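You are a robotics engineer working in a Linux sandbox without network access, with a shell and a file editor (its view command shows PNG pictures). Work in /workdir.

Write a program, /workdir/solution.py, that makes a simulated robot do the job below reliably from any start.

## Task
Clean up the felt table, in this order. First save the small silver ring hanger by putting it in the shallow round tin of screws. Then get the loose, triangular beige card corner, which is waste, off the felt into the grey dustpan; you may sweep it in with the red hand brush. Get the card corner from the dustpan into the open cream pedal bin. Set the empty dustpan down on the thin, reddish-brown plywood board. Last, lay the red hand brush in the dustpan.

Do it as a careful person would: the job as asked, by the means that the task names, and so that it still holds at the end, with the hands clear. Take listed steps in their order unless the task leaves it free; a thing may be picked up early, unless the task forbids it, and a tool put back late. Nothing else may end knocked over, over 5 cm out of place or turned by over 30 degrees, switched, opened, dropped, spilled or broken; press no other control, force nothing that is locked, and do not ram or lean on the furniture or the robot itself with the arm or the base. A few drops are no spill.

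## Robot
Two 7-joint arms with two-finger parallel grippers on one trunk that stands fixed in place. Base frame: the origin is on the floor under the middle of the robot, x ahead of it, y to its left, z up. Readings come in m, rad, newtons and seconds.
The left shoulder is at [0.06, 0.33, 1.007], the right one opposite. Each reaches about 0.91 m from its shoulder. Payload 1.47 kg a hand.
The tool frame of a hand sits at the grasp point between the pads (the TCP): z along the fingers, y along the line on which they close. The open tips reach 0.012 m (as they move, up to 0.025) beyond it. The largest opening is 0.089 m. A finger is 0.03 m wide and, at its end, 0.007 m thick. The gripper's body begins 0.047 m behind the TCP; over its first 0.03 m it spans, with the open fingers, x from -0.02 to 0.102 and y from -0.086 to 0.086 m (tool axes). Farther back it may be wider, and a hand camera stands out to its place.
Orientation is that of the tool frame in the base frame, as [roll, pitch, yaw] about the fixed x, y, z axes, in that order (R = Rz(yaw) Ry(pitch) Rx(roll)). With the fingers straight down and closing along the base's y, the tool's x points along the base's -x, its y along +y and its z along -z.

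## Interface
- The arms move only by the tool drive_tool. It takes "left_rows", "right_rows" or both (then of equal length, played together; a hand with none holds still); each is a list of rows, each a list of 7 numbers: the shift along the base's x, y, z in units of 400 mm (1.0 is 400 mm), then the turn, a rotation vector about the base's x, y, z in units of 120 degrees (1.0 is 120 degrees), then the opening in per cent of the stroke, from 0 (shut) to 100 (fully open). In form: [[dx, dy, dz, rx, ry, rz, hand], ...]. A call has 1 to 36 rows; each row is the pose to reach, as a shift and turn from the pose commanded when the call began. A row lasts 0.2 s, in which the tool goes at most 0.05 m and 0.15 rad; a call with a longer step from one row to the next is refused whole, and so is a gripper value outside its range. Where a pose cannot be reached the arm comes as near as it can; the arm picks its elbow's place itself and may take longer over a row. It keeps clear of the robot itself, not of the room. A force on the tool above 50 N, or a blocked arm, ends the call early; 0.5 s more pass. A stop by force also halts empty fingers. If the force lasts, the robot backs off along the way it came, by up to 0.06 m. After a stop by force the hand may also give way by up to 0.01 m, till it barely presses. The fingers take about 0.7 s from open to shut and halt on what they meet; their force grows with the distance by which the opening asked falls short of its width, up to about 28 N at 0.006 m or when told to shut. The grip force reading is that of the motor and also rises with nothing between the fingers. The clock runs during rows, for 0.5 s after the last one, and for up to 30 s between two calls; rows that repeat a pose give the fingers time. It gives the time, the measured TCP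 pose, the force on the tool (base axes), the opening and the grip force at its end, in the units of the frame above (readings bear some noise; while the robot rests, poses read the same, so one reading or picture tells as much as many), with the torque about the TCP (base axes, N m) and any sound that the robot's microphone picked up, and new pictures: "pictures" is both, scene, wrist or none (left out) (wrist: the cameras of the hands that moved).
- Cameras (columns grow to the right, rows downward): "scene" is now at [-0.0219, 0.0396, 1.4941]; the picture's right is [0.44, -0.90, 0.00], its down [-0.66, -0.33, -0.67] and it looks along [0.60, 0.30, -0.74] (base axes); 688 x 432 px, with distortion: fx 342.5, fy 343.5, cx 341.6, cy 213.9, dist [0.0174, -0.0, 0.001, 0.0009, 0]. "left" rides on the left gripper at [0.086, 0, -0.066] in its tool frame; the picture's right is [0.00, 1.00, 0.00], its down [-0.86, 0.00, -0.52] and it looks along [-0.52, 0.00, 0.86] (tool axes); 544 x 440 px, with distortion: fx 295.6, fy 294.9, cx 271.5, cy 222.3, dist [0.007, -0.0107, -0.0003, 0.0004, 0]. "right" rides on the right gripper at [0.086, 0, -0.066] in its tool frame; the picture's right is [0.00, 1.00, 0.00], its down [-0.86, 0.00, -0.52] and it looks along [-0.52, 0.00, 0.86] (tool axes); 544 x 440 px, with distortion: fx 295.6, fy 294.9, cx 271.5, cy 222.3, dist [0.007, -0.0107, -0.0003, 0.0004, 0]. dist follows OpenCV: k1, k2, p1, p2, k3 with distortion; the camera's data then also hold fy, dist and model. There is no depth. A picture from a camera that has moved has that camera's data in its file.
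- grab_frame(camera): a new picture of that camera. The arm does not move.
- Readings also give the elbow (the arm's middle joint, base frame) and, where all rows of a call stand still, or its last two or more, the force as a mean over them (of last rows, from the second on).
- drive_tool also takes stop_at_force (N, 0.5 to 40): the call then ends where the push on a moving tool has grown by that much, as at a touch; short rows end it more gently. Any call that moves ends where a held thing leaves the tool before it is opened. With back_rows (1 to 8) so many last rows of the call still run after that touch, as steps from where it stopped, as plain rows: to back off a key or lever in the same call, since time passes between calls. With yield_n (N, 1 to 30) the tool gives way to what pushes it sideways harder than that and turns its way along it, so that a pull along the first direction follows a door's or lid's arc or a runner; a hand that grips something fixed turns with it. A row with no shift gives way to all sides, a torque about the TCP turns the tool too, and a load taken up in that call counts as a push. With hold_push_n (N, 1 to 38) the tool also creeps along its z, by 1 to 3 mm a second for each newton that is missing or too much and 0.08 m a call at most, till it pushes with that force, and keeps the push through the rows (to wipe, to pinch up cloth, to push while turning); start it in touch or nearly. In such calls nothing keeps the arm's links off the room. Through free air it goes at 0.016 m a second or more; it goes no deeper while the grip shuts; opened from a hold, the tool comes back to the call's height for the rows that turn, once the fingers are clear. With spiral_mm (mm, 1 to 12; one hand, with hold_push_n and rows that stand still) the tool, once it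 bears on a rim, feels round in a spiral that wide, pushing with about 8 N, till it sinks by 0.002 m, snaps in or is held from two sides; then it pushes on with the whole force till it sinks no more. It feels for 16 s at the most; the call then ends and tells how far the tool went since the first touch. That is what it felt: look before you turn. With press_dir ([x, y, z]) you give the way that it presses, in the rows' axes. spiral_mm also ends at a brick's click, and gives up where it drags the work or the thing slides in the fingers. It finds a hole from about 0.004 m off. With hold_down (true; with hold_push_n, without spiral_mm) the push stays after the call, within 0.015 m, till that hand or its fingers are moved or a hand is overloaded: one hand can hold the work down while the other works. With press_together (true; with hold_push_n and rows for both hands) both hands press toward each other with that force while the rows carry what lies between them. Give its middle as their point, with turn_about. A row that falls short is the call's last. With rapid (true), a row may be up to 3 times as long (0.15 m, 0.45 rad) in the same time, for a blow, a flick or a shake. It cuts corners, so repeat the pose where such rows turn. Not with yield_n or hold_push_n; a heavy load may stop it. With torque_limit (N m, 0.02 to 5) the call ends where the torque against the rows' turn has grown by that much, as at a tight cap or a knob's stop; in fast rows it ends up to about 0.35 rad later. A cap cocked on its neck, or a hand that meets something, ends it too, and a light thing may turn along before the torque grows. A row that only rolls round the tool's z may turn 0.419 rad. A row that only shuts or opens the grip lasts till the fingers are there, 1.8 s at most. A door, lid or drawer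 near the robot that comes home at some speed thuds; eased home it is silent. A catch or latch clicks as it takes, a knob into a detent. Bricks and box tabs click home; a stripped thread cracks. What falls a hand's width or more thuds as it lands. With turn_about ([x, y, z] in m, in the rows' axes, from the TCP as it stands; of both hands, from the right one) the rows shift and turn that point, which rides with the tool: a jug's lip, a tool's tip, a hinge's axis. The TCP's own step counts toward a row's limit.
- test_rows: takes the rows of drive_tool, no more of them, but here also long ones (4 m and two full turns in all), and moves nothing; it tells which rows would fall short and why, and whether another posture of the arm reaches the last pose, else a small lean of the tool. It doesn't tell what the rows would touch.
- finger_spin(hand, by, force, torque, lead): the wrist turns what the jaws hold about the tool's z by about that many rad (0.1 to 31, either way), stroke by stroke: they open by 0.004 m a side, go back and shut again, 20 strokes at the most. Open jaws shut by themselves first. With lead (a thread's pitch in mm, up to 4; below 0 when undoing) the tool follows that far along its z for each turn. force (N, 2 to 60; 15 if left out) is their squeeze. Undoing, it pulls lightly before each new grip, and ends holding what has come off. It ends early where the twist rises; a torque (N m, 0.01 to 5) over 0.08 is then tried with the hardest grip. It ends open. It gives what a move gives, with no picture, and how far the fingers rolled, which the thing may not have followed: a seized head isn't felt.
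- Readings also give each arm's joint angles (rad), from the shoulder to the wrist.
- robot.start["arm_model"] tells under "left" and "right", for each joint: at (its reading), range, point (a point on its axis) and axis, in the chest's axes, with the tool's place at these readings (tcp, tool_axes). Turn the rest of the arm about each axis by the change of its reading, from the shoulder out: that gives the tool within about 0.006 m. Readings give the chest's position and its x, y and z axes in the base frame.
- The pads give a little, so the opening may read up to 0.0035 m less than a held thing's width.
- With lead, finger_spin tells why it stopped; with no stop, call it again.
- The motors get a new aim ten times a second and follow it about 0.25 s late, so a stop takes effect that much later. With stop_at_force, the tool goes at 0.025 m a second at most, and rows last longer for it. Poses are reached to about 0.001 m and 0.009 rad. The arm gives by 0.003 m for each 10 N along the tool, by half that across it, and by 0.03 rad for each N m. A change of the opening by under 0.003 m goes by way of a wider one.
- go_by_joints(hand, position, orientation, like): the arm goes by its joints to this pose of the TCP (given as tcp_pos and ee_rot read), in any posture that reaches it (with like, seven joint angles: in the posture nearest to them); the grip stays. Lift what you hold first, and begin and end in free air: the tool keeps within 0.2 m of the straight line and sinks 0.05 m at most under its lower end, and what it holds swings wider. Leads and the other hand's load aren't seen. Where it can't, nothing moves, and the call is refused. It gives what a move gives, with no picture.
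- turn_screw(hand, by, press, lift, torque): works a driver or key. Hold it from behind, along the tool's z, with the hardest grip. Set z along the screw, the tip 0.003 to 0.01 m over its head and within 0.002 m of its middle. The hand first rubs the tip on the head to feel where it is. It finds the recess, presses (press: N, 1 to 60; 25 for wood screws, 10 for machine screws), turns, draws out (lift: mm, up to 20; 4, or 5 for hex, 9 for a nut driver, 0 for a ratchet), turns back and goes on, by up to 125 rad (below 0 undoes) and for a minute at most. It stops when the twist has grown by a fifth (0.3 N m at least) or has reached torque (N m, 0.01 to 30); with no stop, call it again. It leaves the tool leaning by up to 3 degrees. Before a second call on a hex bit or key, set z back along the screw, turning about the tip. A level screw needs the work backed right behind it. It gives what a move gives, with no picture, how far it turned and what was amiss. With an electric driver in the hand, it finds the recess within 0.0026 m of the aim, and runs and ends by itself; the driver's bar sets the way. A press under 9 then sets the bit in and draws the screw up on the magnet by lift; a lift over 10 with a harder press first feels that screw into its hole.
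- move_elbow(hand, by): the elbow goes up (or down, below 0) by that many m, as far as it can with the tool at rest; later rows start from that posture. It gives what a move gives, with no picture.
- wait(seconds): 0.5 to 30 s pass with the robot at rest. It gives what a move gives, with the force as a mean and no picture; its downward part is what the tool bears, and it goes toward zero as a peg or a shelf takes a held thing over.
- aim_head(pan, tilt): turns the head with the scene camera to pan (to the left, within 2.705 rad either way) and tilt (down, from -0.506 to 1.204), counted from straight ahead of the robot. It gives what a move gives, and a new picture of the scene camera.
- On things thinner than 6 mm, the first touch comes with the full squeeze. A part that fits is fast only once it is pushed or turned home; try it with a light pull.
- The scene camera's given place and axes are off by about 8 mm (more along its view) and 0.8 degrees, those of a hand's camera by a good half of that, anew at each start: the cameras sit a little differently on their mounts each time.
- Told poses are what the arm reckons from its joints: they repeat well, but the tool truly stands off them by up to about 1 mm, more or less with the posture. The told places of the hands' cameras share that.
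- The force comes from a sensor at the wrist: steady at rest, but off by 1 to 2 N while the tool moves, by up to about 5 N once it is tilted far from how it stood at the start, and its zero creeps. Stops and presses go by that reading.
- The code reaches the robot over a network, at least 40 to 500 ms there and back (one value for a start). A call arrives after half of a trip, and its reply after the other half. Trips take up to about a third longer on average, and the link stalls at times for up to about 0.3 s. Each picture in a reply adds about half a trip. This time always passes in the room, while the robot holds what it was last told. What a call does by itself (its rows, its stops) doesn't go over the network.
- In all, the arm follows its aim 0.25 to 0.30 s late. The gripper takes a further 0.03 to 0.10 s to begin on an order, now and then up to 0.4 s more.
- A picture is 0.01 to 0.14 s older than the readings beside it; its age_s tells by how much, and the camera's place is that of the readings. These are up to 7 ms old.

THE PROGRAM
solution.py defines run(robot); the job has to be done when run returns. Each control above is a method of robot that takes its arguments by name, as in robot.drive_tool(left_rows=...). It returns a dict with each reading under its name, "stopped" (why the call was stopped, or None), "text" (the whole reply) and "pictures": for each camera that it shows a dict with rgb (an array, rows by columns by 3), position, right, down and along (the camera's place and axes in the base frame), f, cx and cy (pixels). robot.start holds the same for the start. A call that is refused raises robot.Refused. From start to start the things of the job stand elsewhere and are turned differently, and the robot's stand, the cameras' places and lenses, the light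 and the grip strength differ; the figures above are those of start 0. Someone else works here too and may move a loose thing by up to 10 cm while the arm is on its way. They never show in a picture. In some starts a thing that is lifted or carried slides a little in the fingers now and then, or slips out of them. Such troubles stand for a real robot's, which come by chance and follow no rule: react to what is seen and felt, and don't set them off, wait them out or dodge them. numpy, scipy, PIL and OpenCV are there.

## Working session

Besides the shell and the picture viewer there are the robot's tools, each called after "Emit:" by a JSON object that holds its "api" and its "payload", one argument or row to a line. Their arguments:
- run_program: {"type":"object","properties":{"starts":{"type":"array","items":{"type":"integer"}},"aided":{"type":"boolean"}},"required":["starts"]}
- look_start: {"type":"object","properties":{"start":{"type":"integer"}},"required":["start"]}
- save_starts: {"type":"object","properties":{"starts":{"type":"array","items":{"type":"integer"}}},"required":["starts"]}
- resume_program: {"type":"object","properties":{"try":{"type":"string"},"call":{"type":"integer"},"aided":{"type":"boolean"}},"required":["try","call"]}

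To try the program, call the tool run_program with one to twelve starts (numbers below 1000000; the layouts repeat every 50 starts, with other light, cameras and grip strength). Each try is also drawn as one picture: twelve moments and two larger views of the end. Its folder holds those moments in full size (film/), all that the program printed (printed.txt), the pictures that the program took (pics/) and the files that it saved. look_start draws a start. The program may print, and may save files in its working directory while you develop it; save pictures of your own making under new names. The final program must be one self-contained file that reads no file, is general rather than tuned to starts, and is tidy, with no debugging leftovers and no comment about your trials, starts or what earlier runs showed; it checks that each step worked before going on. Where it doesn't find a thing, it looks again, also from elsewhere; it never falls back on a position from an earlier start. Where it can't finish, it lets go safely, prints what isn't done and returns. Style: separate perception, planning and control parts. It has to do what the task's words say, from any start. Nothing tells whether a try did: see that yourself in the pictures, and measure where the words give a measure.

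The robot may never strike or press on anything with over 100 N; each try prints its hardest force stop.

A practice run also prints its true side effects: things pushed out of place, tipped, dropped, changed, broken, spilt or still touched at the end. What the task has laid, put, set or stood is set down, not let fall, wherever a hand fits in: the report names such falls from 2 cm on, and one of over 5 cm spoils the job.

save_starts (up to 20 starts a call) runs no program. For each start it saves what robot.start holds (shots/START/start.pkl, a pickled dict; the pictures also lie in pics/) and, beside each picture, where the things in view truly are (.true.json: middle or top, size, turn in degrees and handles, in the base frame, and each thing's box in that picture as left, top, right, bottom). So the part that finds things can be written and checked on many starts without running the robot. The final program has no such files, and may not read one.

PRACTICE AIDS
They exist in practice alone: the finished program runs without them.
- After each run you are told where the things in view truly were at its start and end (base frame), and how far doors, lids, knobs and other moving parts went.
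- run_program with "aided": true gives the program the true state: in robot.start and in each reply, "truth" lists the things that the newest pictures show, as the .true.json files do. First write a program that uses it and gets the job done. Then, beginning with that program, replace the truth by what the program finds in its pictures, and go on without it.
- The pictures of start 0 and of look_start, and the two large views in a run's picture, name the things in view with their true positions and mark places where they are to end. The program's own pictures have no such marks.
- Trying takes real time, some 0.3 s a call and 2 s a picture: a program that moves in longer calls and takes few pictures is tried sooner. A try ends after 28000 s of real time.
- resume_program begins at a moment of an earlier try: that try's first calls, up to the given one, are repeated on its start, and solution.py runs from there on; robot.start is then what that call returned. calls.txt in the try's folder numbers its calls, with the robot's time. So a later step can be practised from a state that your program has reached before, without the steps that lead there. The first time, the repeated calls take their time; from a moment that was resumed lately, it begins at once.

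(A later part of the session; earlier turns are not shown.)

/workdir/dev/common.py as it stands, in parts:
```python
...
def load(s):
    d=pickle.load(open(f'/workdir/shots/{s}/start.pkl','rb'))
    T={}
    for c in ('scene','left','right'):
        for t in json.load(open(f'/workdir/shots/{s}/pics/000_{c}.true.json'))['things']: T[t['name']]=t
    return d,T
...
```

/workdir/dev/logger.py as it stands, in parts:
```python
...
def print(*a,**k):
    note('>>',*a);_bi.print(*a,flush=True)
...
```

Emit:
{"api": "run_program", "payload": {
  "starts": [40,41,42,43,44,45,46,47,48,49]
}}

```text
start 40: the program ran to its end; ended at 283 s after 160 calls; force stops 0; side effects: none; picture: runs/047_start40/film.png
truly, at the start (base frame, m): picture hanger middle [0.489, 0.28, 0.807], turned 0.0 degrees; screw tin middle [0.493, -0.137, 0.807], turned -90.0 degrees; card corner middle [0.264, -0.204, 0.813], turned 21.0 degrees; dustpan middle [0.37, 0.188, 0.832], turned -90.0 degrees; pedal bin middle [0.318, 0.545, 0.972], turned -80.0 degrees; plywood backing board middle [0.761, 0.257, 0.802], turned -177.0 degrees; hand brush middle [0.621, 0.645, 0.839], turned 174.0 degrees; pedal bin lid middle [0.464, 0.572, 1.274], turned to 94.0 degrees (shut 0.0, open 94.0)
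truly, at the end (base frame, m): picture hanger middle [0.495, -0.137, 0.813], turned -61.0 degrees; screw tin middle [0.493, -0.137, 0.807], turned -90.0 degrees; dustpan middle [0.757, 0.256, 0.836], turned -176.0 degrees; pedal bin middle [0.318, 0.545, 0.972], turned -80.0 degrees; plywood backing board middle [0.761, 0.257, 0.802], turned -177.0 degrees; hand brush middle [0.731, 0.224, 0.846], turned 124.0 degrees; pedal bin lid middle [0.464, 0.572, 1.274], turned to 94.0 degrees (shut 0.0, open 94.0); pedal middle [0.17, 0.518, 0.839], turned to -0.0 degrees (shut 0.0, open 6.0)
truly, parts that move: pedal bin lid turns from 0 (shut) to 94 (open) degrees: 94 at the start, 94 to 94 on the way, 94 at the end; pedal turns from 0 (shut) to 6 (open) degrees: -0 at the start, -0 to -0 on the way, -0 at the end; stapler base turns from 170 (shut) to 0 (open) degrees: 0.2 at the start, 0.2 to 0.2 on the way, 0.2 at the end; stapler handle turns from 0 (shut) to 8 (open) degrees: -0 at the start, -0 to -0 on the way, -0 at the end
Trying again: the way down is not free.
The table is cleaned up.

start 41: the program ran to its end; ended at 350 s after 156 calls; force stops 0; side effects: none; picture: runs/047_start41/film.png
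truly, at the start (base frame, m): picture hanger middle [0.539, 0.33, 0.807], turned 0.0 degrees; screw tin middle [0.612, -0.052, 0.807], turned 62.0 degrees; card corner middle [0.465, -0.108, 0.813], turned 166.0 degrees; dustpan middle [0.42, 0.238, 0.832], turned -90.0 degrees; pedal bin middle [0.412, 0.606, 0.972], turned 144.0 degrees; plywood backing board middle [0.775, 0.306, 0.802], turned 93.0 degrees; hand brush middle [0.872, 0.656, 0.839], turned 10.0 degrees; pedal bin lid middle [0.325, 0.486, 1.274], turned to 94.0 degrees (shut 0.0, open 94.0)
truly, at the end (base frame, m): picture hanger middle [0.617, -0.056, 0.813], turned -61.0 degrees; screw tin middle [0.612, -0.052, 0.807], turned 62.0 degrees; dustpan middle [0.768, 0.309, 0.836], turned 94.0 degrees; pedal bin middle [0.412, 0.606, 0.972], turned 144.0 degrees; plywood backing board middle [0.775, 0.306, 0.802], turned 93.0 degrees; hand brush middle [0.716, 0.359, 0.847], turned 21.0 degrees; pedal bin lid middle [0.325, 0.486, 1.274], turned to 94.0 degrees (shut 0.0, open 94.0)
truly, parts that move: pedal bin lid turns from 0 (shut) to 94 (open) degrees: 94 at the start, 94 to 94 on the way, 94 at the end; stapler base turns from 170 (shut) to 0 (open) degrees: 0.2 at the start, 0.2 to 0.2 on the way, 0.2 at the end; stapler handle turns from 0 (shut) to 8 (open) degrees: -0 at the start, -0 to -0 on the way, -0 at the end; pedal turns from 0 (shut) to 6 (open) degrees: -0 at the start, -0 to -0 on the way, -0 at the end
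The table is cleaned up.

start 42: the program ran to its end; ended at 264 s after 140 calls; force stops 0; side effects: none; picture: runs/047_start42/film.png
truly, at the start (base frame, m): picture hanger middle [0.589, 0.38, 0.807], turned 0.0 degrees; screw tin middle [0.662, 0.062, 0.807], turned -102.0 degrees; card corner middle [0.305, -0.032, 0.813], turned -69.0 degrees; dustpan middle [0.47, 0.288, 0.832], turned -90.0 degrees; pedal bin middle [0.397, 0.644, 0.972], turned -173.0 degrees; plywood backing board middle [0.8, 0.35, 0.802], turned -90.0 degrees; hand brush middle [0.957, 0.695, 0.839], turned -165.0 degrees; pedal bin lid middle [0.415, 0.497, 1.274], turned to 94.0 degrees (shut 0.0, open 94.0)
truly, at the end (base frame, m): screw tin middle [0.662, 0.062, 0.807], turned -102.0 degrees; dustpan middle [0.798, 0.351, 0.836], turned 90.0 degrees; pedal bin middle [0.397, 0.644, 0.972], turned -173.0 degrees; plywood backing board middle [0.8, 0.35, 0.802], turned -90.0 degrees; hand brush middle [0.848, 0.384, 0.846], turned 179.0 degrees; pedal bin lid middle [0.415, 0.497, 1.274], turned to 94.0 degrees (shut 0.0, open 94.0)
truly, parts that move: pedal bin lid turns from 0 (shut) to 94 (open) degrees: 94 at the start, 94 to 94 on the way, 94 at the end; stapler handle turns from 0 (shut) to 8 (open) degrees: -0 at the start, -0 to -0 on the way, -0 at the end; pedal turns from 0 (shut) to 6 (open) degrees: -0 at the start, -0 to -0 on the way, -0 at the end; stapler base turns from 170 (shut) to 0 (open) degrees: 0.2 at the start, 0.2 to 0.2 on the way, 0.2 at the end
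The table is cleaned up.

start 43: the program ran to its end; ended at 310 s after 169 calls; force stops 0; side effects: none; picture: runs/047_start43/film.png
truly, at the start (base frame, m): picture hanger middle [0.539, 0.33, 0.807], turned 0.0 degrees; screw tin middle [0.486, -0.131, 0.807], turned -112.0 degrees; card corner middle [0.266, -0.175, 0.813], turned -85.0 degrees; dustpan middle [0.42, 0.238, 0.832], turned -90.0 degrees; pedal bin middle [0.338, 0.602, 0.972], turned -177.0 degrees; plywood backing board middle [0.797, 0.298, 0.802], turned 83.0 degrees; hand brush middle [0.933, 0.705, 0.839], turned -176.0 degrees; pedal bin lid middle [0.344, 0.454, 1.274], turned to 94.0 degrees (shut 0.0, open 94.0)
truly, at the end (base frame, m): picture hanger middle [0.492, -0.135, 0.813], turned -64.0 degrees; screw tin middle [0.486, -0.131, 0.807], turned -112.0 degrees; dustpan middle [0.792, 0.301, 0.836], turned 85.0 degrees; pedal bin middle [0.338, 0.602, 0.972], turned -177.0 degrees; plywood backing board middle [0.797, 0.298, 0.802], turned 83.0 degrees; hand brush middle [0.827, 0.319, 0.846], turned 146.0 degrees; pedal bin lid middle [0.344, 0.454, 1.274], turned to 94.0 degrees (shut 0.0, open 94.0)
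truly, parts that move: pedal bin lid turns from 0 (shut) to 94 (open) degrees: 94 at the start, 94 to 94 on the way, 94 at the end; stapler base turns from 170 (shut) to 0 (open) degrees: 0.2 at the start, 0.2 to 0.2 on the way, 0.2 at the end; stapler handle turns from 0 (shut) to 8 (open) degrees: -0 at the start, -0 to -0 on the way, -0 at the end; pedal turns from 0 (shut) to 6 (open) degrees: -0 at the start, -0 to -0 on the way, -0 at the end
The table is cleaned up.

start 44: the program ran to its end; ended at 259 s after 177 calls; force stops 0; side effects: none; picture: runs/047_start44/film.png
truly, at the start (base frame, m): picture hanger middle [0.539, 0.43, 0.807], turned 0.0 degrees; screw tin middle [0.554, 0.015, 0.807], turned -119.0 degrees; card corner middle [0.443, -0.131, 0.813], turned -171.0 degrees; dustpan middle [0.42, 0.338, 0.832], turned -90.0 degrees; pedal bin middle [0.332, 0.684, 0.972], turned 177.0 degrees; plywood backing board middle [0.766, 0.429, 0.802], turned 88.0 degrees; hand brush middle [0.816, 0.737, 0.839], turned 156.0 degrees; pedal bin lid middle [0.325, 0.536, 1.274], turned to 94.0 degrees (shut 0.0, open 94.0)
truly, at the end (base frame, m): picture hanger middle [0.561, 0.012, 0.813], turned -60.0 degrees; screw tin middle [0.554, 0.015, 0.807], turned -119.0 degrees; dustpan middle [0.766, 0.43, 0.836], turned 88.0 degrees; pedal bin middle [0.332, 0.684, 0.972], turned 177.0 degrees; plywood backing board middle [0.766, 0.429, 0.802], turned 88.0 degrees; hand brush middle [0.85, 0.8, 0.83], turned 150.0 degrees; garden painting middle [0.794, 0.958, 1.222], turned 0.0 degrees
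truly, parts that move: pedal bin lid turns from 0 (shut) to 94 (open) degrees: 94 at the start, 94 to 94 on the way, 94 at the end; stapler base turns from 170 (shut) to 0 (open) degrees: 0.2 at the start, 0.2 to 0.2 on the way, 0.2 at the end; stapler handle turns from 0 (shut) to 8 (open) degrees: -0 at the start, -0 to -0 on the way, -0 at the end; pedal turns from 0 (shut) to 6 (open) degrees: -0 at the start, -0 to -0 on the way, -0 at the end
Trying again: the dustpan slipped out of the fingers.
Trying again: the brush slipped out of the fingers.
Trying again: no hand can take the brush to the dustpan.
Trying again: no hand can take the brush to the dustpan.
Trying again: no hand can take the brush to the dustpan.
Trying again: no hand can take the brush to the dustpan.
Trying again: no hand can take the brush to the dustpan.
Trying again: no hand can take the brush to the dustpan.
Trying again: no hand can take the brush to the dustpan.
Trying again: no hand can take the brush to the dustpan.
Trying again: no hand can take the brush to the dustpan.
Trying again: no hand can take the brush to the dustpan.
Trying again: no hand can take the brush to the dustpan.
Trying again: no hand can take the brush to the dustpan.
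Trying again: no hand can take the brush to the dustpan.
Trying again: no hand can take the brush to the dustpan.
Trying again: no hand can take the brush to the dustpan.
Stopping: no hand can take the brush to the dustpan, and too much has gone wrong.
Not done: lay the brush in the dustpan.

start 45: the program ran to its end; ended at 260 s after 138 calls; force stops 0; side effects: none; picture: runs/047_start45/film.png
truly, at the start (base frame, m): picture hanger middle [0.489, 0.38, 0.807], turned 0.0 degrees; screw tin middle [0.516, 0.046, 0.807], turned 90.0 degrees; card corner middle [0.278, 0.047, 0.813], turned 51.0 degrees; dustpan middle [0.37, 0.288, 0.832], turned -90.0 degrees; pedal bin middle [0.288, 0.646, 0.972], turned 2.0 degrees; plywood backing board middle [0.726, 0.391, 0.802], turned 1.0 degrees; hand brush middle [0.851, 0.671, 0.839], turned -127.0 degrees
truly, at the end (base frame, m): picture hanger middle [0.516, 0.047, 0.811], turned -24.0 degrees; screw tin middle [0.516, 0.046, 0.807], turned 90.0 degrees; dustpan middle [0.724, 0.391, 0.836], turned -179.0 degrees; pedal bin middle [0.288, 0.646, 0.972], turned 2.0 degrees; plywood backing board middle [0.726, 0.391, 0.802], turned 1.0 degrees; hand brush middle [0.704, 0.374, 0.846], turned 136.0 degrees; pedal bin lid middle [0.282, 0.794, 1.274], turned to 94.0 degrees (shut 0.0, open 94.0)
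truly, parts that move: pedal turns from 0 (shut) to 6 (open) degrees: -0 at the start, -0 to -0 on the way, -0 at the end; stapler base turns from 170 (shut) to 0 (open) degrees: 0.2 at the start, 0.2 to 0.2 on the way, 0.2 at the end; pedal bin lid turns from 0 (shut) to 94 (open) degrees: 94 at the start, 94 to 94 on the way, 94 at the end; stapler handle turns from 0 (shut) to 8 (open) degrees: -0 at the start, -0 to -0 on the way, -0 at the end
The table is cleaned up.

start 46: the program ran to its end; ended at 271 s after 162 calls; force stops 0; side effects: none; picture: runs/047_start46/film.png
truly, at the start (base frame, m): picture hanger middle [0.64, 0.13, 0.807], turned 0.0 degrees; screw tin middle [0.592, -0.213, 0.807], turned 72.0 degrees; card corner middle [0.357, -0.211, 0.813], turned -168.0 degrees; dustpan middle [0.52, 0.038, 0.832], turned -90.0 degrees; pedal bin middle [0.495, 0.414, 0.972], turned -160.0 degrees; plywood backing board middle [0.871, 0.096, 0.802], turned -91.0 degrees; hand brush middle [1.053, 0.453, 0.839], turned -167.0 degrees; pedal bin lid middle [0.547, 0.275, 1.274], turned to 94.0 degrees (shut 0.0, open 94.0)
truly, at the end (base frame, m): screw tin middle [0.592, -0.213, 0.807], turned 72.0 degrees; dustpan middle [0.873, 0.098, 0.836], turned -90.0 degrees; pedal bin middle [0.495, 0.414, 0.972], turned -160.0 degrees; plywood backing board middle [0.871, 0.096, 0.802], turned -91.0 degrees; hand brush middle [1.053, 0.453, 0.839], turned -167.0 degrees; pedal bin lid middle [0.547, 0.275, 1.274], turned to 94.0 degrees (shut 0.0, open 94.0)
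truly, parts that move: pedal bin lid turns from 0 (shut) to 94 (open) degrees: 94 at the start, 94 to 94 on the way, 94 at the end; stapler base turns from 170 (shut) to 0 (open) degrees: 0.2 at the start, 0.2 to 0.2 on the way, 0.2 at the end; pedal turns from 0 (shut) to 6 (open) degrees: -0 at the start, -0 to -0 on the way, -0 at the end
Trying again: no hand can take the brush to the dustpan.
Trying again: no hand can take the brush to the dustpan.
Trying again: no hand can take the brush to the dustpan.
Trying again: no hand can take the brush to the dustpan.
Trying again: no hand can take the brush to the dustpan.
Trying again: no hand can take the brush to the dustpan.
Trying again: no hand can take the brush to the dustpan.
Trying again: no hand can take the brush to the dustpan.
Trying again: no hand can take the brush to the dustpan.
Trying again: no hand can take the brush to the dustpan.
Trying again: no hand can take the brush to the dustpan.
Trying again: no hand can take the brush to the dustpan.
Trying again: no hand can take the brush to the dustpan.
Trying again: no hand can take the brush to the dustpan.
Trying again: no hand can take the brush to the dustpan.
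Trying again: no hand can take the brush to the dustpan.
Trying again: no hand can take the brush to the dustpan.
Stopping: no hand can take the brush to the dustpan, and too much has gone wrong.
Not done: lay the brush in the dustpan.

start 47: the program ran to its end; ended at 232 s after 127 calls; force stops 0; side effects: none; picture: runs/047_start47/film.png
truly, at the start (base frame, m): picture hanger middle [0.489, 0.38, 0.807], turned 0.0 degrees; screw tin middle [0.492, 0.035, 0.807], turned -179.0 degrees; card corner middle [0.32, -0.036, 0.813], turned 24.0 degrees; dustpan middle [0.37, 0.288, 0.832], turned -90.0 degrees; pedal bin middle [0.324, 0.643, 0.972], turned -100.0 degrees; plywood backing board middle [0.7, 0.35, 0.802], turned -90.0 degrees; hand brush middle [0.867, 0.615, 0.839], turned 175.0 degrees
truly, at the end (base frame, m): picture hanger middle [0.495, 0.038, 0.813], turned -33.0 degrees; screw tin middle [0.492, 0.035, 0.807], turned -179.0 degrees; dustpan middle [0.703, 0.347, 0.836], turned 90.0 degrees; pedal bin middle [0.324, 0.643, 0.972], turned -100.0 degrees; plywood backing board middle [0.7, 0.35, 0.802], turned -90.0 degrees; hand brush middle [0.736, 0.365, 0.846], turned 150.0 degrees; pedal bin lid middle [0.47, 0.616, 1.274], turned to 94.0 degrees (shut 0.0, open 94.0); pedal middle [0.176, 0.67, 0.839], turned to -0.0 degrees (shut 0.0, open 6.0)
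truly, parts that move: stapler base turns from 170 (shut) to 0 (open) degrees: 0.2 at the start, 0.2 to 0.2 on the way, 0.2 at the end; stapler handle turns from 0 (shut) to 8 (open) degrees: -0 at the start, -0 to -0 on the way, -0 at the end; pedal bin lid turns from 0 (shut) to 94 (open) degrees: 94 at the start, 94 to 94 on the way, 94 at the end; pedal turns from 0 (shut) to 6 (open) degrees: -0 at the start, -0 to -0 on the way, -0 at the end
The table is cleaned up.

start 48: the program ran to its end; ended at 301 s after 132 calls; force stops 0; side effects: none; picture: runs/047_start48/film.png
truly, at the start (base frame, m): picture hanger middle [0.489, 0.48, 0.807], turned 0.0 degrees; screw tin middle [0.531, 0.06, 0.807], turned 139.0 degrees; card corner middle [0.415, 0.149, 0.813], turned -81.0 degrees; dustpan middle [0.37, 0.388, 0.832], turned -90.0 degrees; pedal bin middle [0.279, 0.742, 0.972], turned 95.0 degrees; plywood backing board middle [0.766, 0.584, 0.802], turned 102.0 degrees; hand brush middle [0.647, 0.876, 0.839], turned 174.0 degrees
truly, at the end (base frame, m): picture hanger middle [0.534, 0.06, 0.813], turned -61.0 degrees; screw tin middle [0.531, 0.06, 0.807], turned 139.0 degrees; dustpan middle [0.768, 0.582, 0.836], turned 102.0 degrees; pedal bin middle [0.279, 0.742, 0.972], turned 95.0 degrees; plywood backing board middle [0.766, 0.584, 0.802], turned 102.0 degrees; hand brush middle [0.783, 0.601, 0.846], turned 147.0 degrees; pedal bin lid middle [0.132, 0.73, 1.274], turned to 94.0 degrees (shut 0.0, open 94.0)
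truly, parts that move: stapler handle turns from 0 (shut) to 8 (open) degrees: -0 at the start, -0 to -0 on the way, -0 at the end; stapler base turns from 170 (shut) to 0 (open) degrees: 0.2 at the start, 0.2 to 0.2 on the way, 0.2 at the end; pedal turns from 0 (shut) to 6 (open) degrees: -0 at the start, -0 to -0 on the way, -0 at the end; pedal bin lid turns from 0 (shut) to 94 (open) degrees: 94 at the start, 94 to 94 on the way, 94 at the end
Trying again: the dustpan slipped out of the fingers.
The table is cleaned up.

start 49: the program ran to its end; ended at 322 s after 194 calls; force stops 0; side effects: none; picture: runs/047_start49/film.png
truly, at the start (base frame, m): picture hanger middle [0.539, 0.33, 0.807], turned 0.0 degrees; screw tin middle [0.62, -0.063, 0.807], turned -85.0 degrees; card corner middle [0.268, -0.229, 0.813], turned -173.0 degrees; dustpan middle [0.42, 0.238, 0.832], turned -90.0 degrees; pedal bin middle [0.41, 0.616, 0.972], turned -179.0 degrees; plywood backing board middle [0.743, 0.371, 0.802], turned 91.0 degrees; hand brush middle [0.689, 0.659, 0.839], turned -159.0 degrees; pedal bin lid middle [0.412, 0.468, 1.274], turned to 94.0 degrees (shut 0.0, open 94.0)
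truly, at the end (base frame, m): picture hanger middle [0.624, -0.062, 0.812], turned -50.0 degrees; screw tin middle [0.62, -0.063, 0.807], turned -85.0 degrees; dustpan middle [0.743, 0.367, 0.836], turned 92.0 degrees; pedal bin middle [0.41, 0.616, 0.972], turned -179.0 degrees; plywood backing board middle [0.743, 0.371, 0.802], turned 91.0 degrees; hand brush middle [0.772, 0.382, 0.846], turned 137.0 degrees; pedal bin lid middle [0.412, 0.468, 1.274], turned to 94.0 degrees (shut 0.0, open 94.0)
truly, parts that move: pedal bin lid turns from 0 (shut) to 94 (open) degrees: 94 at the start, 94 to 94 on the way, 94 at the end; stapler base turns from 170 (shut) to 0 (open) degrees: 0.2 at the start, 0.2 to 0.2 on the way, 0.2 at the end; stapler handle turns from 0 (shut) to 8 (open) degrees: -0 at the start, -0 to -0 on the way, -0 at the end; pedal turns from 0 (shut) to 6 (open) degrees: -0 at the start, -0 to -0 on the way, -0 at the end
Trying again: the way down is not free.
Trying again: the way down is not free.
Trying again: the way down is not free.
Trying again: the way down is not free.
The table is cleaned up.
```

View /workdir/runs/047_start44/film.png

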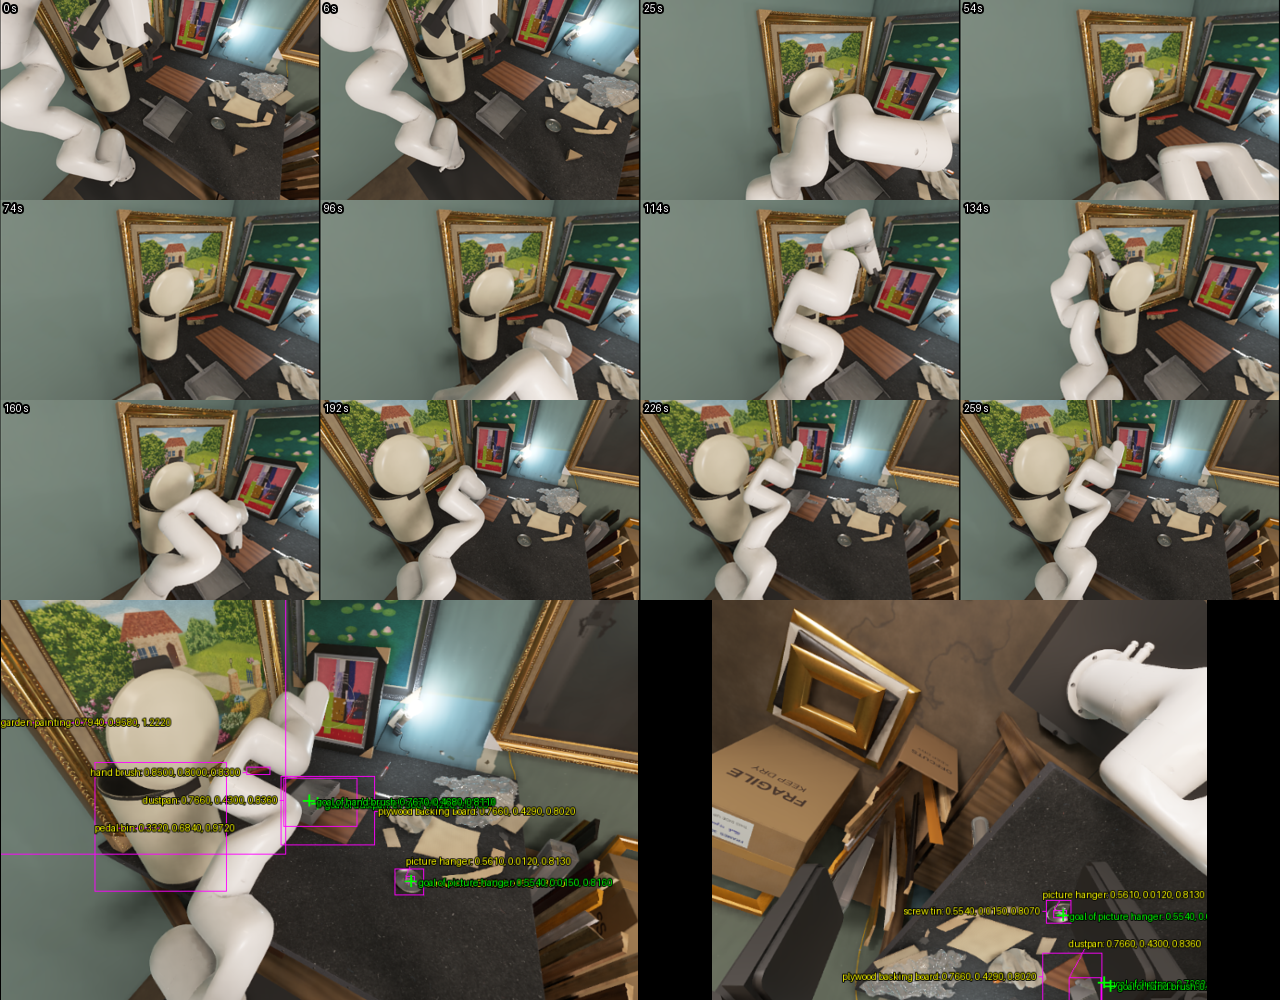

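View /workdir/runs/047_start46/film.png

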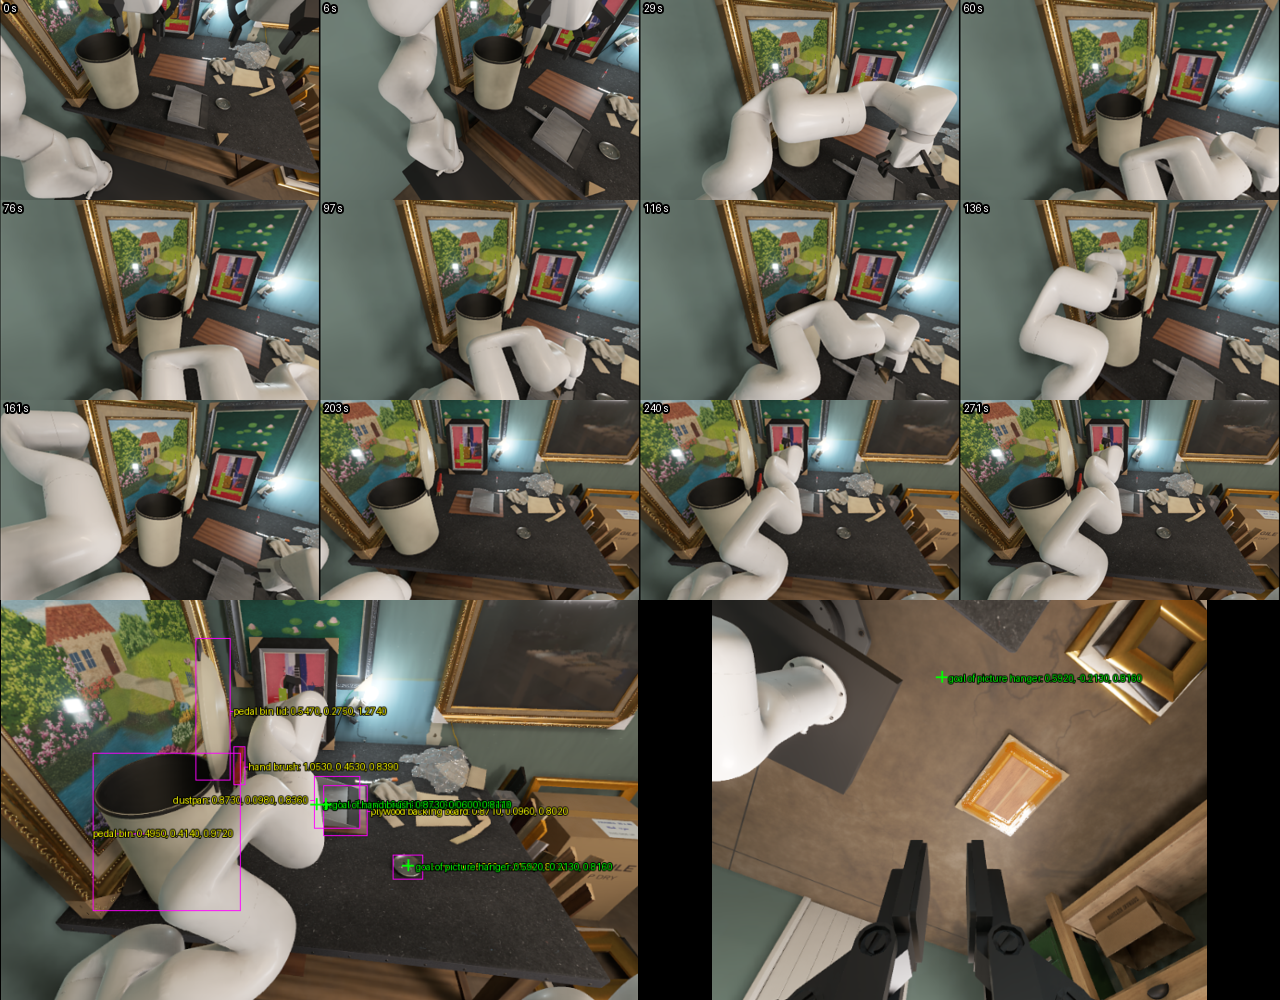

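```bash
cd /workdir; ls runs/047_start44 runs/047_start44/pics | head -70 | tr '\n' ' '; tail -62 runs/047_start44/calls.txt | cut -c1-150 | head -34; cat dev/tplan.py | cut -c1-200
```

```text
runs/047_start44: calls.txt film film.png pics printed.txt solution.py  runs/047_start44/pics: 000_left.json 000_left.png 000_right.json 000_right.png 000_scene.json 000_scene.png 001_scene.json 001_scene.png 002_scene.json 002_scene.png 003_scene.json 003_scene.png 012_scene.json 012_scene.png 017_left.json 017_left.png 020_left.json 020_left.png 027_left.json 027_left.png 030_left.json 030_left.png 035_left.json 035_left.png 039_left.json 039_left.png 042_left.json 042_left.png 050_left.json 050_left.png 052_left.json 052_left.png 057_left.json 057_left.png 061_left.json 061_left.png 063_left.json 063_left.png 079_left.json 079_left.png 081_left.json 081_left.png 082_scene.json 082_scene.png 086_left.json 086_left.png 097_left.json 097_left.png 099_left.json 099_left.png 104_left.json 104_left.png 113_left.json 113_left.png 116_left.json 116_left.png 128_left.json 128_left.png 129_scene.json 129_scene.png 131_left.json 116 201.1 s go_by_joints
117 202.4 s go_by_joints
118 203.7 s go_by_joints
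119 203.8 s grab_frame
120 208.1 s drive_tool
121 208.2 s grab_frame
122 211.4 s drive_tool
123 213.8 s drive_tool
124 215.7 s drive_tool
125 216.7 s go_by_joints
126 216.8 s grab_frame
127 219.5 s drive_tool
128 221.0 s go_by_joints
129 222.3 s go_by_joints
130 223.7 s go_by_joints
131 224.8 s go_by_joints
132 225.0 s grab_frame
133 226.5 s drive_tool
134 227.3 s go_by_joints
135 227.4 s grab_frame
136 228.7 s drive_tool
137 229.5 s go_by_joints
138 229.6 s grab_frame
139 230.9 s drive_tool
140 231.7 s go_by_joints
141 231.8 s grab_frame
142 233.0 s drive_tool
143 233.9 s go_by_joints
144 233.9 s grab_frame
145 235.2 s drive_tool
146 236.1 s go_by_joints
147 236.1 s grab_frame
148 237.4 s drive_tool
149 238.2 s go_by_joints
import sys,time; sys.path.insert(0,'/workdir/dev')
from common import *
S=module();np.set_printoptions(precision=2,suppress=True,linewidth=200)
for s in map(int,sys.argv[1:]):
    d,T=load(s);th=truth_things(S,T);W=truth_wall(S,th);J={h:np.array(d[h+'_joint angles']) for h in S.HANDS}
    out="%2d "%s;pan=th["dustpan"].pose;front=(pan.R[:,1],pan.p@pan.R[:,1]-.205)
    for name,target,gf in (('hanger','tin',S.goals_in_tin),('card','dustpan',S.card_goals_in_pan),('card','bin',S.goals_in_bin),('dustpan','board',S.goals_on_board),('brush','dustpan',S.brush_goals_in
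        if name not in th: continue
        t=time.time();P=S.Planner(th,W,front,J);gg=S.partial(gf,th[target]);G=gg(th[name].shape);x=P.transfer(th[name],gg)
        if x is None: out+='| %s NONE %.1fs'%(name[:4],time.time()-t);pose=G[0].pose
        else:
            pose=x.goal.pose;out+='| %s %s c%.1f g%.1f l%2d'%(name[:4],x.hand[0],x.cost,x.goal.cost,round(np.degrees(np.arccos(-x.grasp.pose.R[2,2]))))
            if name=='brush': out+=' x%.2f s%d gc%.1f'%(x.grasp.pose.p[0],round(np.degrees(np.arcsin(x.grasp.pose.R[2,1]))),x.grasp.cost)
            out+=' %.0fs'%(time.time()-t)
        if target in('tin','bin'): del th[name]
        else: th[name]=S.Thing(th[name].shape,pose)
    print(out,flush=True)
```

Emit:
{"api": "save_starts", "payload": {
  "starts": [40,41,42,43,44,45,46,47,48,49]
}}

```text
shots/40: start.pkl, pics/000_scene.true.json, pics/000_right.true.json, pics/000_left.true.json
shots/41: start.pkl, pics/000_scene.true.json, pics/000_right.true.json, pics/000_left.true.json
shots/42: start.pkl, pics/000_scene.true.json, pics/000_right.true.json, pics/000_left.true.json
shots/43: start.pkl, pics/000_scene.true.json, pics/000_right.true.json, pics/000_left.true.json
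shots/44: start.pkl, pics/000_scene.true.json, pics/000_right.true.json, pics/000_left.true.json
shots/45: start.pkl, pics/000_scene.true.json, pics/000_right.true.json, pics/000_left.true.json
shots/46: start.pkl, pics/000_scene.true.json, pics/000_right.true.json, pics/000_left.true.json
shots/47: start.pkl, pics/000_scene.true.json, pics/000_right.true.json, pics/000_left.true.json
shots/48: start.pkl, pics/000_scene.true.json, pics/000_right.true.json, pics/000_left.true.json
shots/49: start.pkl, pics/000_scene.true.json, pics/000_right.true.json, pics/000_left.true.json
```

```bash
cd /workdir; cat dev/common.py | cut -c1-220; cat dev/pv.py | cut -c1-200; ls shots | tr '\n' ' ' | cut -c1-400; sed -n 100,116p runs/047_start44/calls.txt
```

```text
import pickle,json,glob,os
import numpy as np
def load(s):
    d=pickle.load(open(f'/workdir/shots/{s}/start.pkl','rb'))
    T={}
    for c in ('scene','left','right'):
        for t in json.load(open(f'/workdir/shots/{s}/pics/000_{c}.true.json'))['things']: T[t['name']]=t
    return d,T
def starts(): return sorted(int(os.path.basename(p)) for p in glob.glob('/workdir/shots/*'))
import cv2
def proj(p,X):
    X=np.asarray(X,float);d=X-p['position'];z=d@p['along'];x=d@p['right']/z;y=d@p['down']/z;k=p['dist'];r2=x*x+y*y;f=1+k[0]*r2+k[1]*r2*r2
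    u=p['f']*(x*f+2*k[2]*x*y+k[3]*(r2+2*x*x))+p['cx'];v=p['fy']*(y*f+k[2]*(r2+2*y*y)+2*k[3]*x*y)+p['cy']
    bad=(z<0.02)|(r2>2.5)
    return np.stack([np.where(bad,-99,u),np.where(bad,-99,v)],-1)
def ray(p,uv):
    K=np.array([[p['f'],0,p['cx']],[0,p['fy'],p['cy']],[0,0,1]]);n=cv2.undistortPoints(np.array(uv,float).reshape(-1,1,2),K,np.array(p['dist'],float)).reshape(-1,2)
    return n[:,:1]*p['right']+n[:,1:]*p['down']+p['along']
def onz(p,uv,z):
    r=ray(p,uv);return p['position']+r*((z-p['position'][2])/r[:,2])[:,None]
def tri(obs):
    A=np.zeros((3,3));b=np.zeros(3)
    for p,uv in obs:
        r=ray(p,[uv])[0];r/=np.linalg.norm(r);M=np.eye(3)-np.outer(r,r);A+=M;b+=M@p['position']
    X=np.linalg.solve(A,b);return X,[float(np.linalg.norm(proj(p,X)-uv).round(1)) for p,uv in obs]
def ortho(p,x0,x1,y0,y1,res,z=0.8,grid=0.1):
    xs=np.arange(x1,x0,-res);ys=np.arange(y1,y0,-res);X=np.stack(np.broadcast_arrays(xs[:,None],ys[None],z),-1);uv=proj(p,X).astype(np.float32)
    im=cv2.remap(p['rgb'],uv[...,0],uv[...,1],cv2.INTER_LINEAR)
    if grid:
        for x in np.arange(np.ceil(x0/grid)*grid,x1,grid):
            r=int(round((x1-x)/res));im[max(r,0):r+1,::3]=(0,255,255);cv2.putText(im,'%.2f'%x,(0,r),0,0.35,(255,255,0))
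        for y in np.arange(np.ceil(y0/grid)*grid,y1,grid):
            c=int(round((y1-y)/res));im[::3,max(c,0):c+1]=(0,255,255);cv2.putText(im,'%.2f'%y,(c,10),0,0.35,(255,255,0))
    return im
def loadpic(f):
    p=json.load(open(f[:-4]+'.json'));p={k:(np.array(v) if isinstance(v,list) else v) for k,v in p.items()};p['rgb']=cv2.imread(f)[...,::-1].copy();return p
def src():
    return ''.join(open(f).read() for f in sorted(glob.glob('/workdir/dev/src/*.py')))
def module():
    import types,sys
    open('/tmp/sol_mod.py','w').write(src());m=types.ModuleType('sol');exec(compile(src(),'/tmp/sol_mod.py','exec'),m.__dict__);return m
def balls_of(S,r):
    C=[];R=[]
    if 'left_joint angles' not in r:
        c,p=list(r['pictures'].items())[0]
        if c=='scene': return np.zeros((0,3)),np.zeros(0)
        tool=S.Pose(p['position'],np.stack([p['right'],p['down'],p['along']],1))@S.HAND_CAMERA.inverse();b=S.hand_balls(0.089)
        return tool.place(b[:,:3]),b[:,3]*1.1+0.003
    for h in S.HANDS:
        c,rr,_=S.arm_balls(h,np.array(r[h+'_joint angles']),S.hand_balls(r[h+'_gripper_width']));C.append(c);R.append(rr)
    return np.vstack(C),np.concatenate(R)*1.1
NAMES={'picture hanger':'hanger','screw tin':'tin','card corner':'card','dustpan':'dustpan','pedal bin':'bin','plywood backing board':'board','hand brush':'brush'}
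def truth_things(S,T):
    out={}
    for k,n in NAMES.items():
        if k in T:
            t=T[k];yaw=np.radians(t['yaw']+(135 if n=='card' else 0))
            out[n]=S.Thing(S.STANCES[n][0],S.Pose.flat(*t['centre'][:2],yaw))
    return out
def truth_wall(S,things):
    pan=things['dustpan'].pose;n=-pan.R[:,0];n=n*np.cos(0.13)-S.UP*np.sin(0.13)
    foot=pan.place((-(0.85-0.288),0,0));return [S.Wall(n,foot@n)]
OLD_SURVEY='''
def _survey(self):
    eyes = self.eyes
    views = eyes.start_views()
    for angle in (0.85, 0.2, -0.45):
        views.append(eyes.from_head(0.6 * heading(angle) + TABLE * UP))
    eyes.find("bin", views)
    views.append(eyes.from_head(middle_of(eyes.things["bin"])))
    eyes.doubted["bin"] = eyes.ANYWHERE
    eyes.lid_seen=True
    for name in LEAST:
        eyes.find(name, views)
    eyes.map_room(views)
Job.survey=_survey
'''
_src=src
def src(): return _src()+(OLD_SURVEY if os.environ.get('OLD') else '')
"pv.py RUN NAME cols scale n1 n2 ...: pictures by log number, with the true place of NAME ringed (last known truth at or after it)"
from logs import *
run,name,cols,scale,*ns=sys.argv[1:];es=entries(run);ims=[];L=[]
for n in ns:
    k=[i for i,e in enumerate(es) if e["n"]>=int(n)][0];e=es[k];p=loadpic(e['file']);im=np.clip(255*(p['rgb']/255.)**.8,0,255).astype(np.uint8)
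    t=[x['T'][name] for x in es[k:]+es[k::-1] if name in x['T']]
    if t: u=proj(p,t[0]['centre']);cv2.circle(im,tuple(int(a) for a in u),int(.03*p['f']/np.linalg.norm(p['position']-t[0]['centre']))+5,(0,255,0),1)
    ims.append(im);L.append(n+' '+os.path.basename(e['file'])[:-4])
mont(ims,'/workdir/view/a.png',int(cols),float(scale),L)
0 1 10 11 12 13 14 15 16 17 18 19 2 20 21 22 23 24 25 26 27 28 29 3 30 31 32 33 34 35 36 37 38 39 4 40 41 42 43 44 45 46 47 48 49 5 6 7 8 9 
100 178.0 s go_by_joints
101 179.3 s go_by_joints
102 180.7 s go_by_joints
103 182.0 s go_by_joints
104 183.3 s go_by_joints
105 184.6 s go_by_joints
106 184.6 s grab_frame
107 186.2 s aim_head
108 190.2 s drive_tool
109 190.3 s grab_frame
110 191.5 s aim_head
111 194.3 s drive_tool
112 195.6 s drive_tool
113 197.4 s drive_tool
114 197.5 s grab_frame
115 199.9 s drive_tool
116 201.1 s go_by_joints
```

```bash
cd /workdir; ls runs/047_start44/pics/*.png | sed 's/.*\///' | tail -32 | tr '\n' ' '; ls runs/047_start46/pics/*.png | sed 's/.*\///' | tail -24 | tr '\n' ' '; cat > /tmp/m.py <<'E'
import cv2,sys,numpy as np
ims=[cv2.resize(cv2.imread(f),(544,440)) for f in sys.argv[2:]]
for im,f in zip(ims,sys.argv[2:]): cv2.putText(im,f[-30:],(5,15),0,.5,(0,255,255))
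c=int(sys.argv[1])
while len(ims)%c: ims.append(ims[0]*0)
cv2.imwrite('/workdir/view/a.png',np.vstack([np.hstack(ims[i:i+c]) for i in range(0,len(ims),c)]))
E
python3 -c "
import json
for s in (0,44,46):
    T={}
    for c in ('scene','left','right'):
        for t in json.load(open(f'/workdir/shots/{s}/pics/000_{c}.true.json'))['things']: T[t['name']]=t
    print(s,[(n,t['centre'],t.get('size'),t.get('yaw')) for n,t in T.items() if n in('hand brush','pedal bin','garden painting','dustpan','plywood backing board')], list(T))
print(T['hand brush'])
" | cut -c1-900
```

```text
081_left.png 082_scene.png 086_left.png 097_left.png 099_left.png 104_left.png 113_left.png 116_left.png 128_left.png 129_scene.png 131_left.png 132_scene.png 136_left.png 142_left.png 144_left.png 150_left.png 156_left.png 160_left.png 163_left.png 166_left.png 169_left.png 172_left.png 175_left.png 179_left.png 182_left.png 185_left.png 188_left.png 191_left.png 194_left.png 198_left.png 201_left.png 204_left.png 104_right.png 106_right.png 114_right.png 115_scene.png 117_right.png 122_right.png 136_left.png 139_left.png 142_left.png 145_left.png 149_left.png 152_left.png 155_left.png 158_left.png 162_left.png 165_left.png 168_left.png 171_left.png 175_left.png 178_left.png 181_left.png 184_left.png 188_left.png 191_left.png 0 [('dustpan', [0.57, 0.088, 0.832], [0.343, 0.245, 0.064], -90.0), ('pedal bin', [0.527, 0.447, 0.972], [0.25, 0.25, 0.345], 156.0), ('plywood backing board', [0.9, 0.15, 0.802], [0.39, 0.29, 0.004], -90.0), ('hand brush', [0.959, 0.549, 0.839], [0.284, 0.036, 0.078], 154.0)] ['picture hanger', 'screw tin', 'card corner', 'dustpan', 'pedal bin', 'plywood backing board', 'hand brush', 'pedal bin lid']
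44 [('dustpan', [0.42, 0.338, 0.832], [0.343, 0.245, 0.064], -90.0), ('pedal bin', [0.332, 0.684, 0.972], [0.25, 0.25, 0.345], 177.0), ('plywood backing board', [0.766, 0.429, 0.802], [0.39, 0.29, 0.004], 88.0), ('hand brush', [0.816, 0.737, 0.839], [0.284, 0.036, 0.078], 156.0)] ['picture hanger', 'screw tin', 'card corner', 'dustpan', 'pedal bin', 'plywood backing board', 'hand brush', 'pedal bin lid']
46 [('dustpan', [0.52, 0.038, 0.832], [0.343, 0.245, 0.064], -90.0), ('pedal bin', [0.495, 0.414, 0.972], [0.25, 0.25, 0.345], -160.0), ('plywood backing board', [0.871, 0.096, 0.802], [0.39, 0.29, 0.004], -91.0), ('hand brush', [1.053, 0.453, 0.839], [0.284, 0.036, 0.078], -167.0)] ['picture hanger', 'screw tin', 'card corner', 'dustpan', 'pedal bin', 'plywood backing board', 'hand brush', 'pedal bin lid']
{'name': 'hand brush', 'centre': [1.053, 0.453, 0.839], 'size': [0.284, 0.036, 0.078], 'yaw': -167.0, 'tilt': 0, 'foot_top_z': [0.8, 0.878], 'handles': [[1.136, 0.472, 0.863]], 'box': [445, 332, 461, 372]}
```

```bash
cd /workdir; p=runs/047_start44/pics; python3 /tmp/m.py 3 $p/142_left.png $p/144_left.png $p/150_left.png $p/156_left.png $p/160_left.png runs/047_start46/pics/136_left.png
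```

```text
(no output)
```

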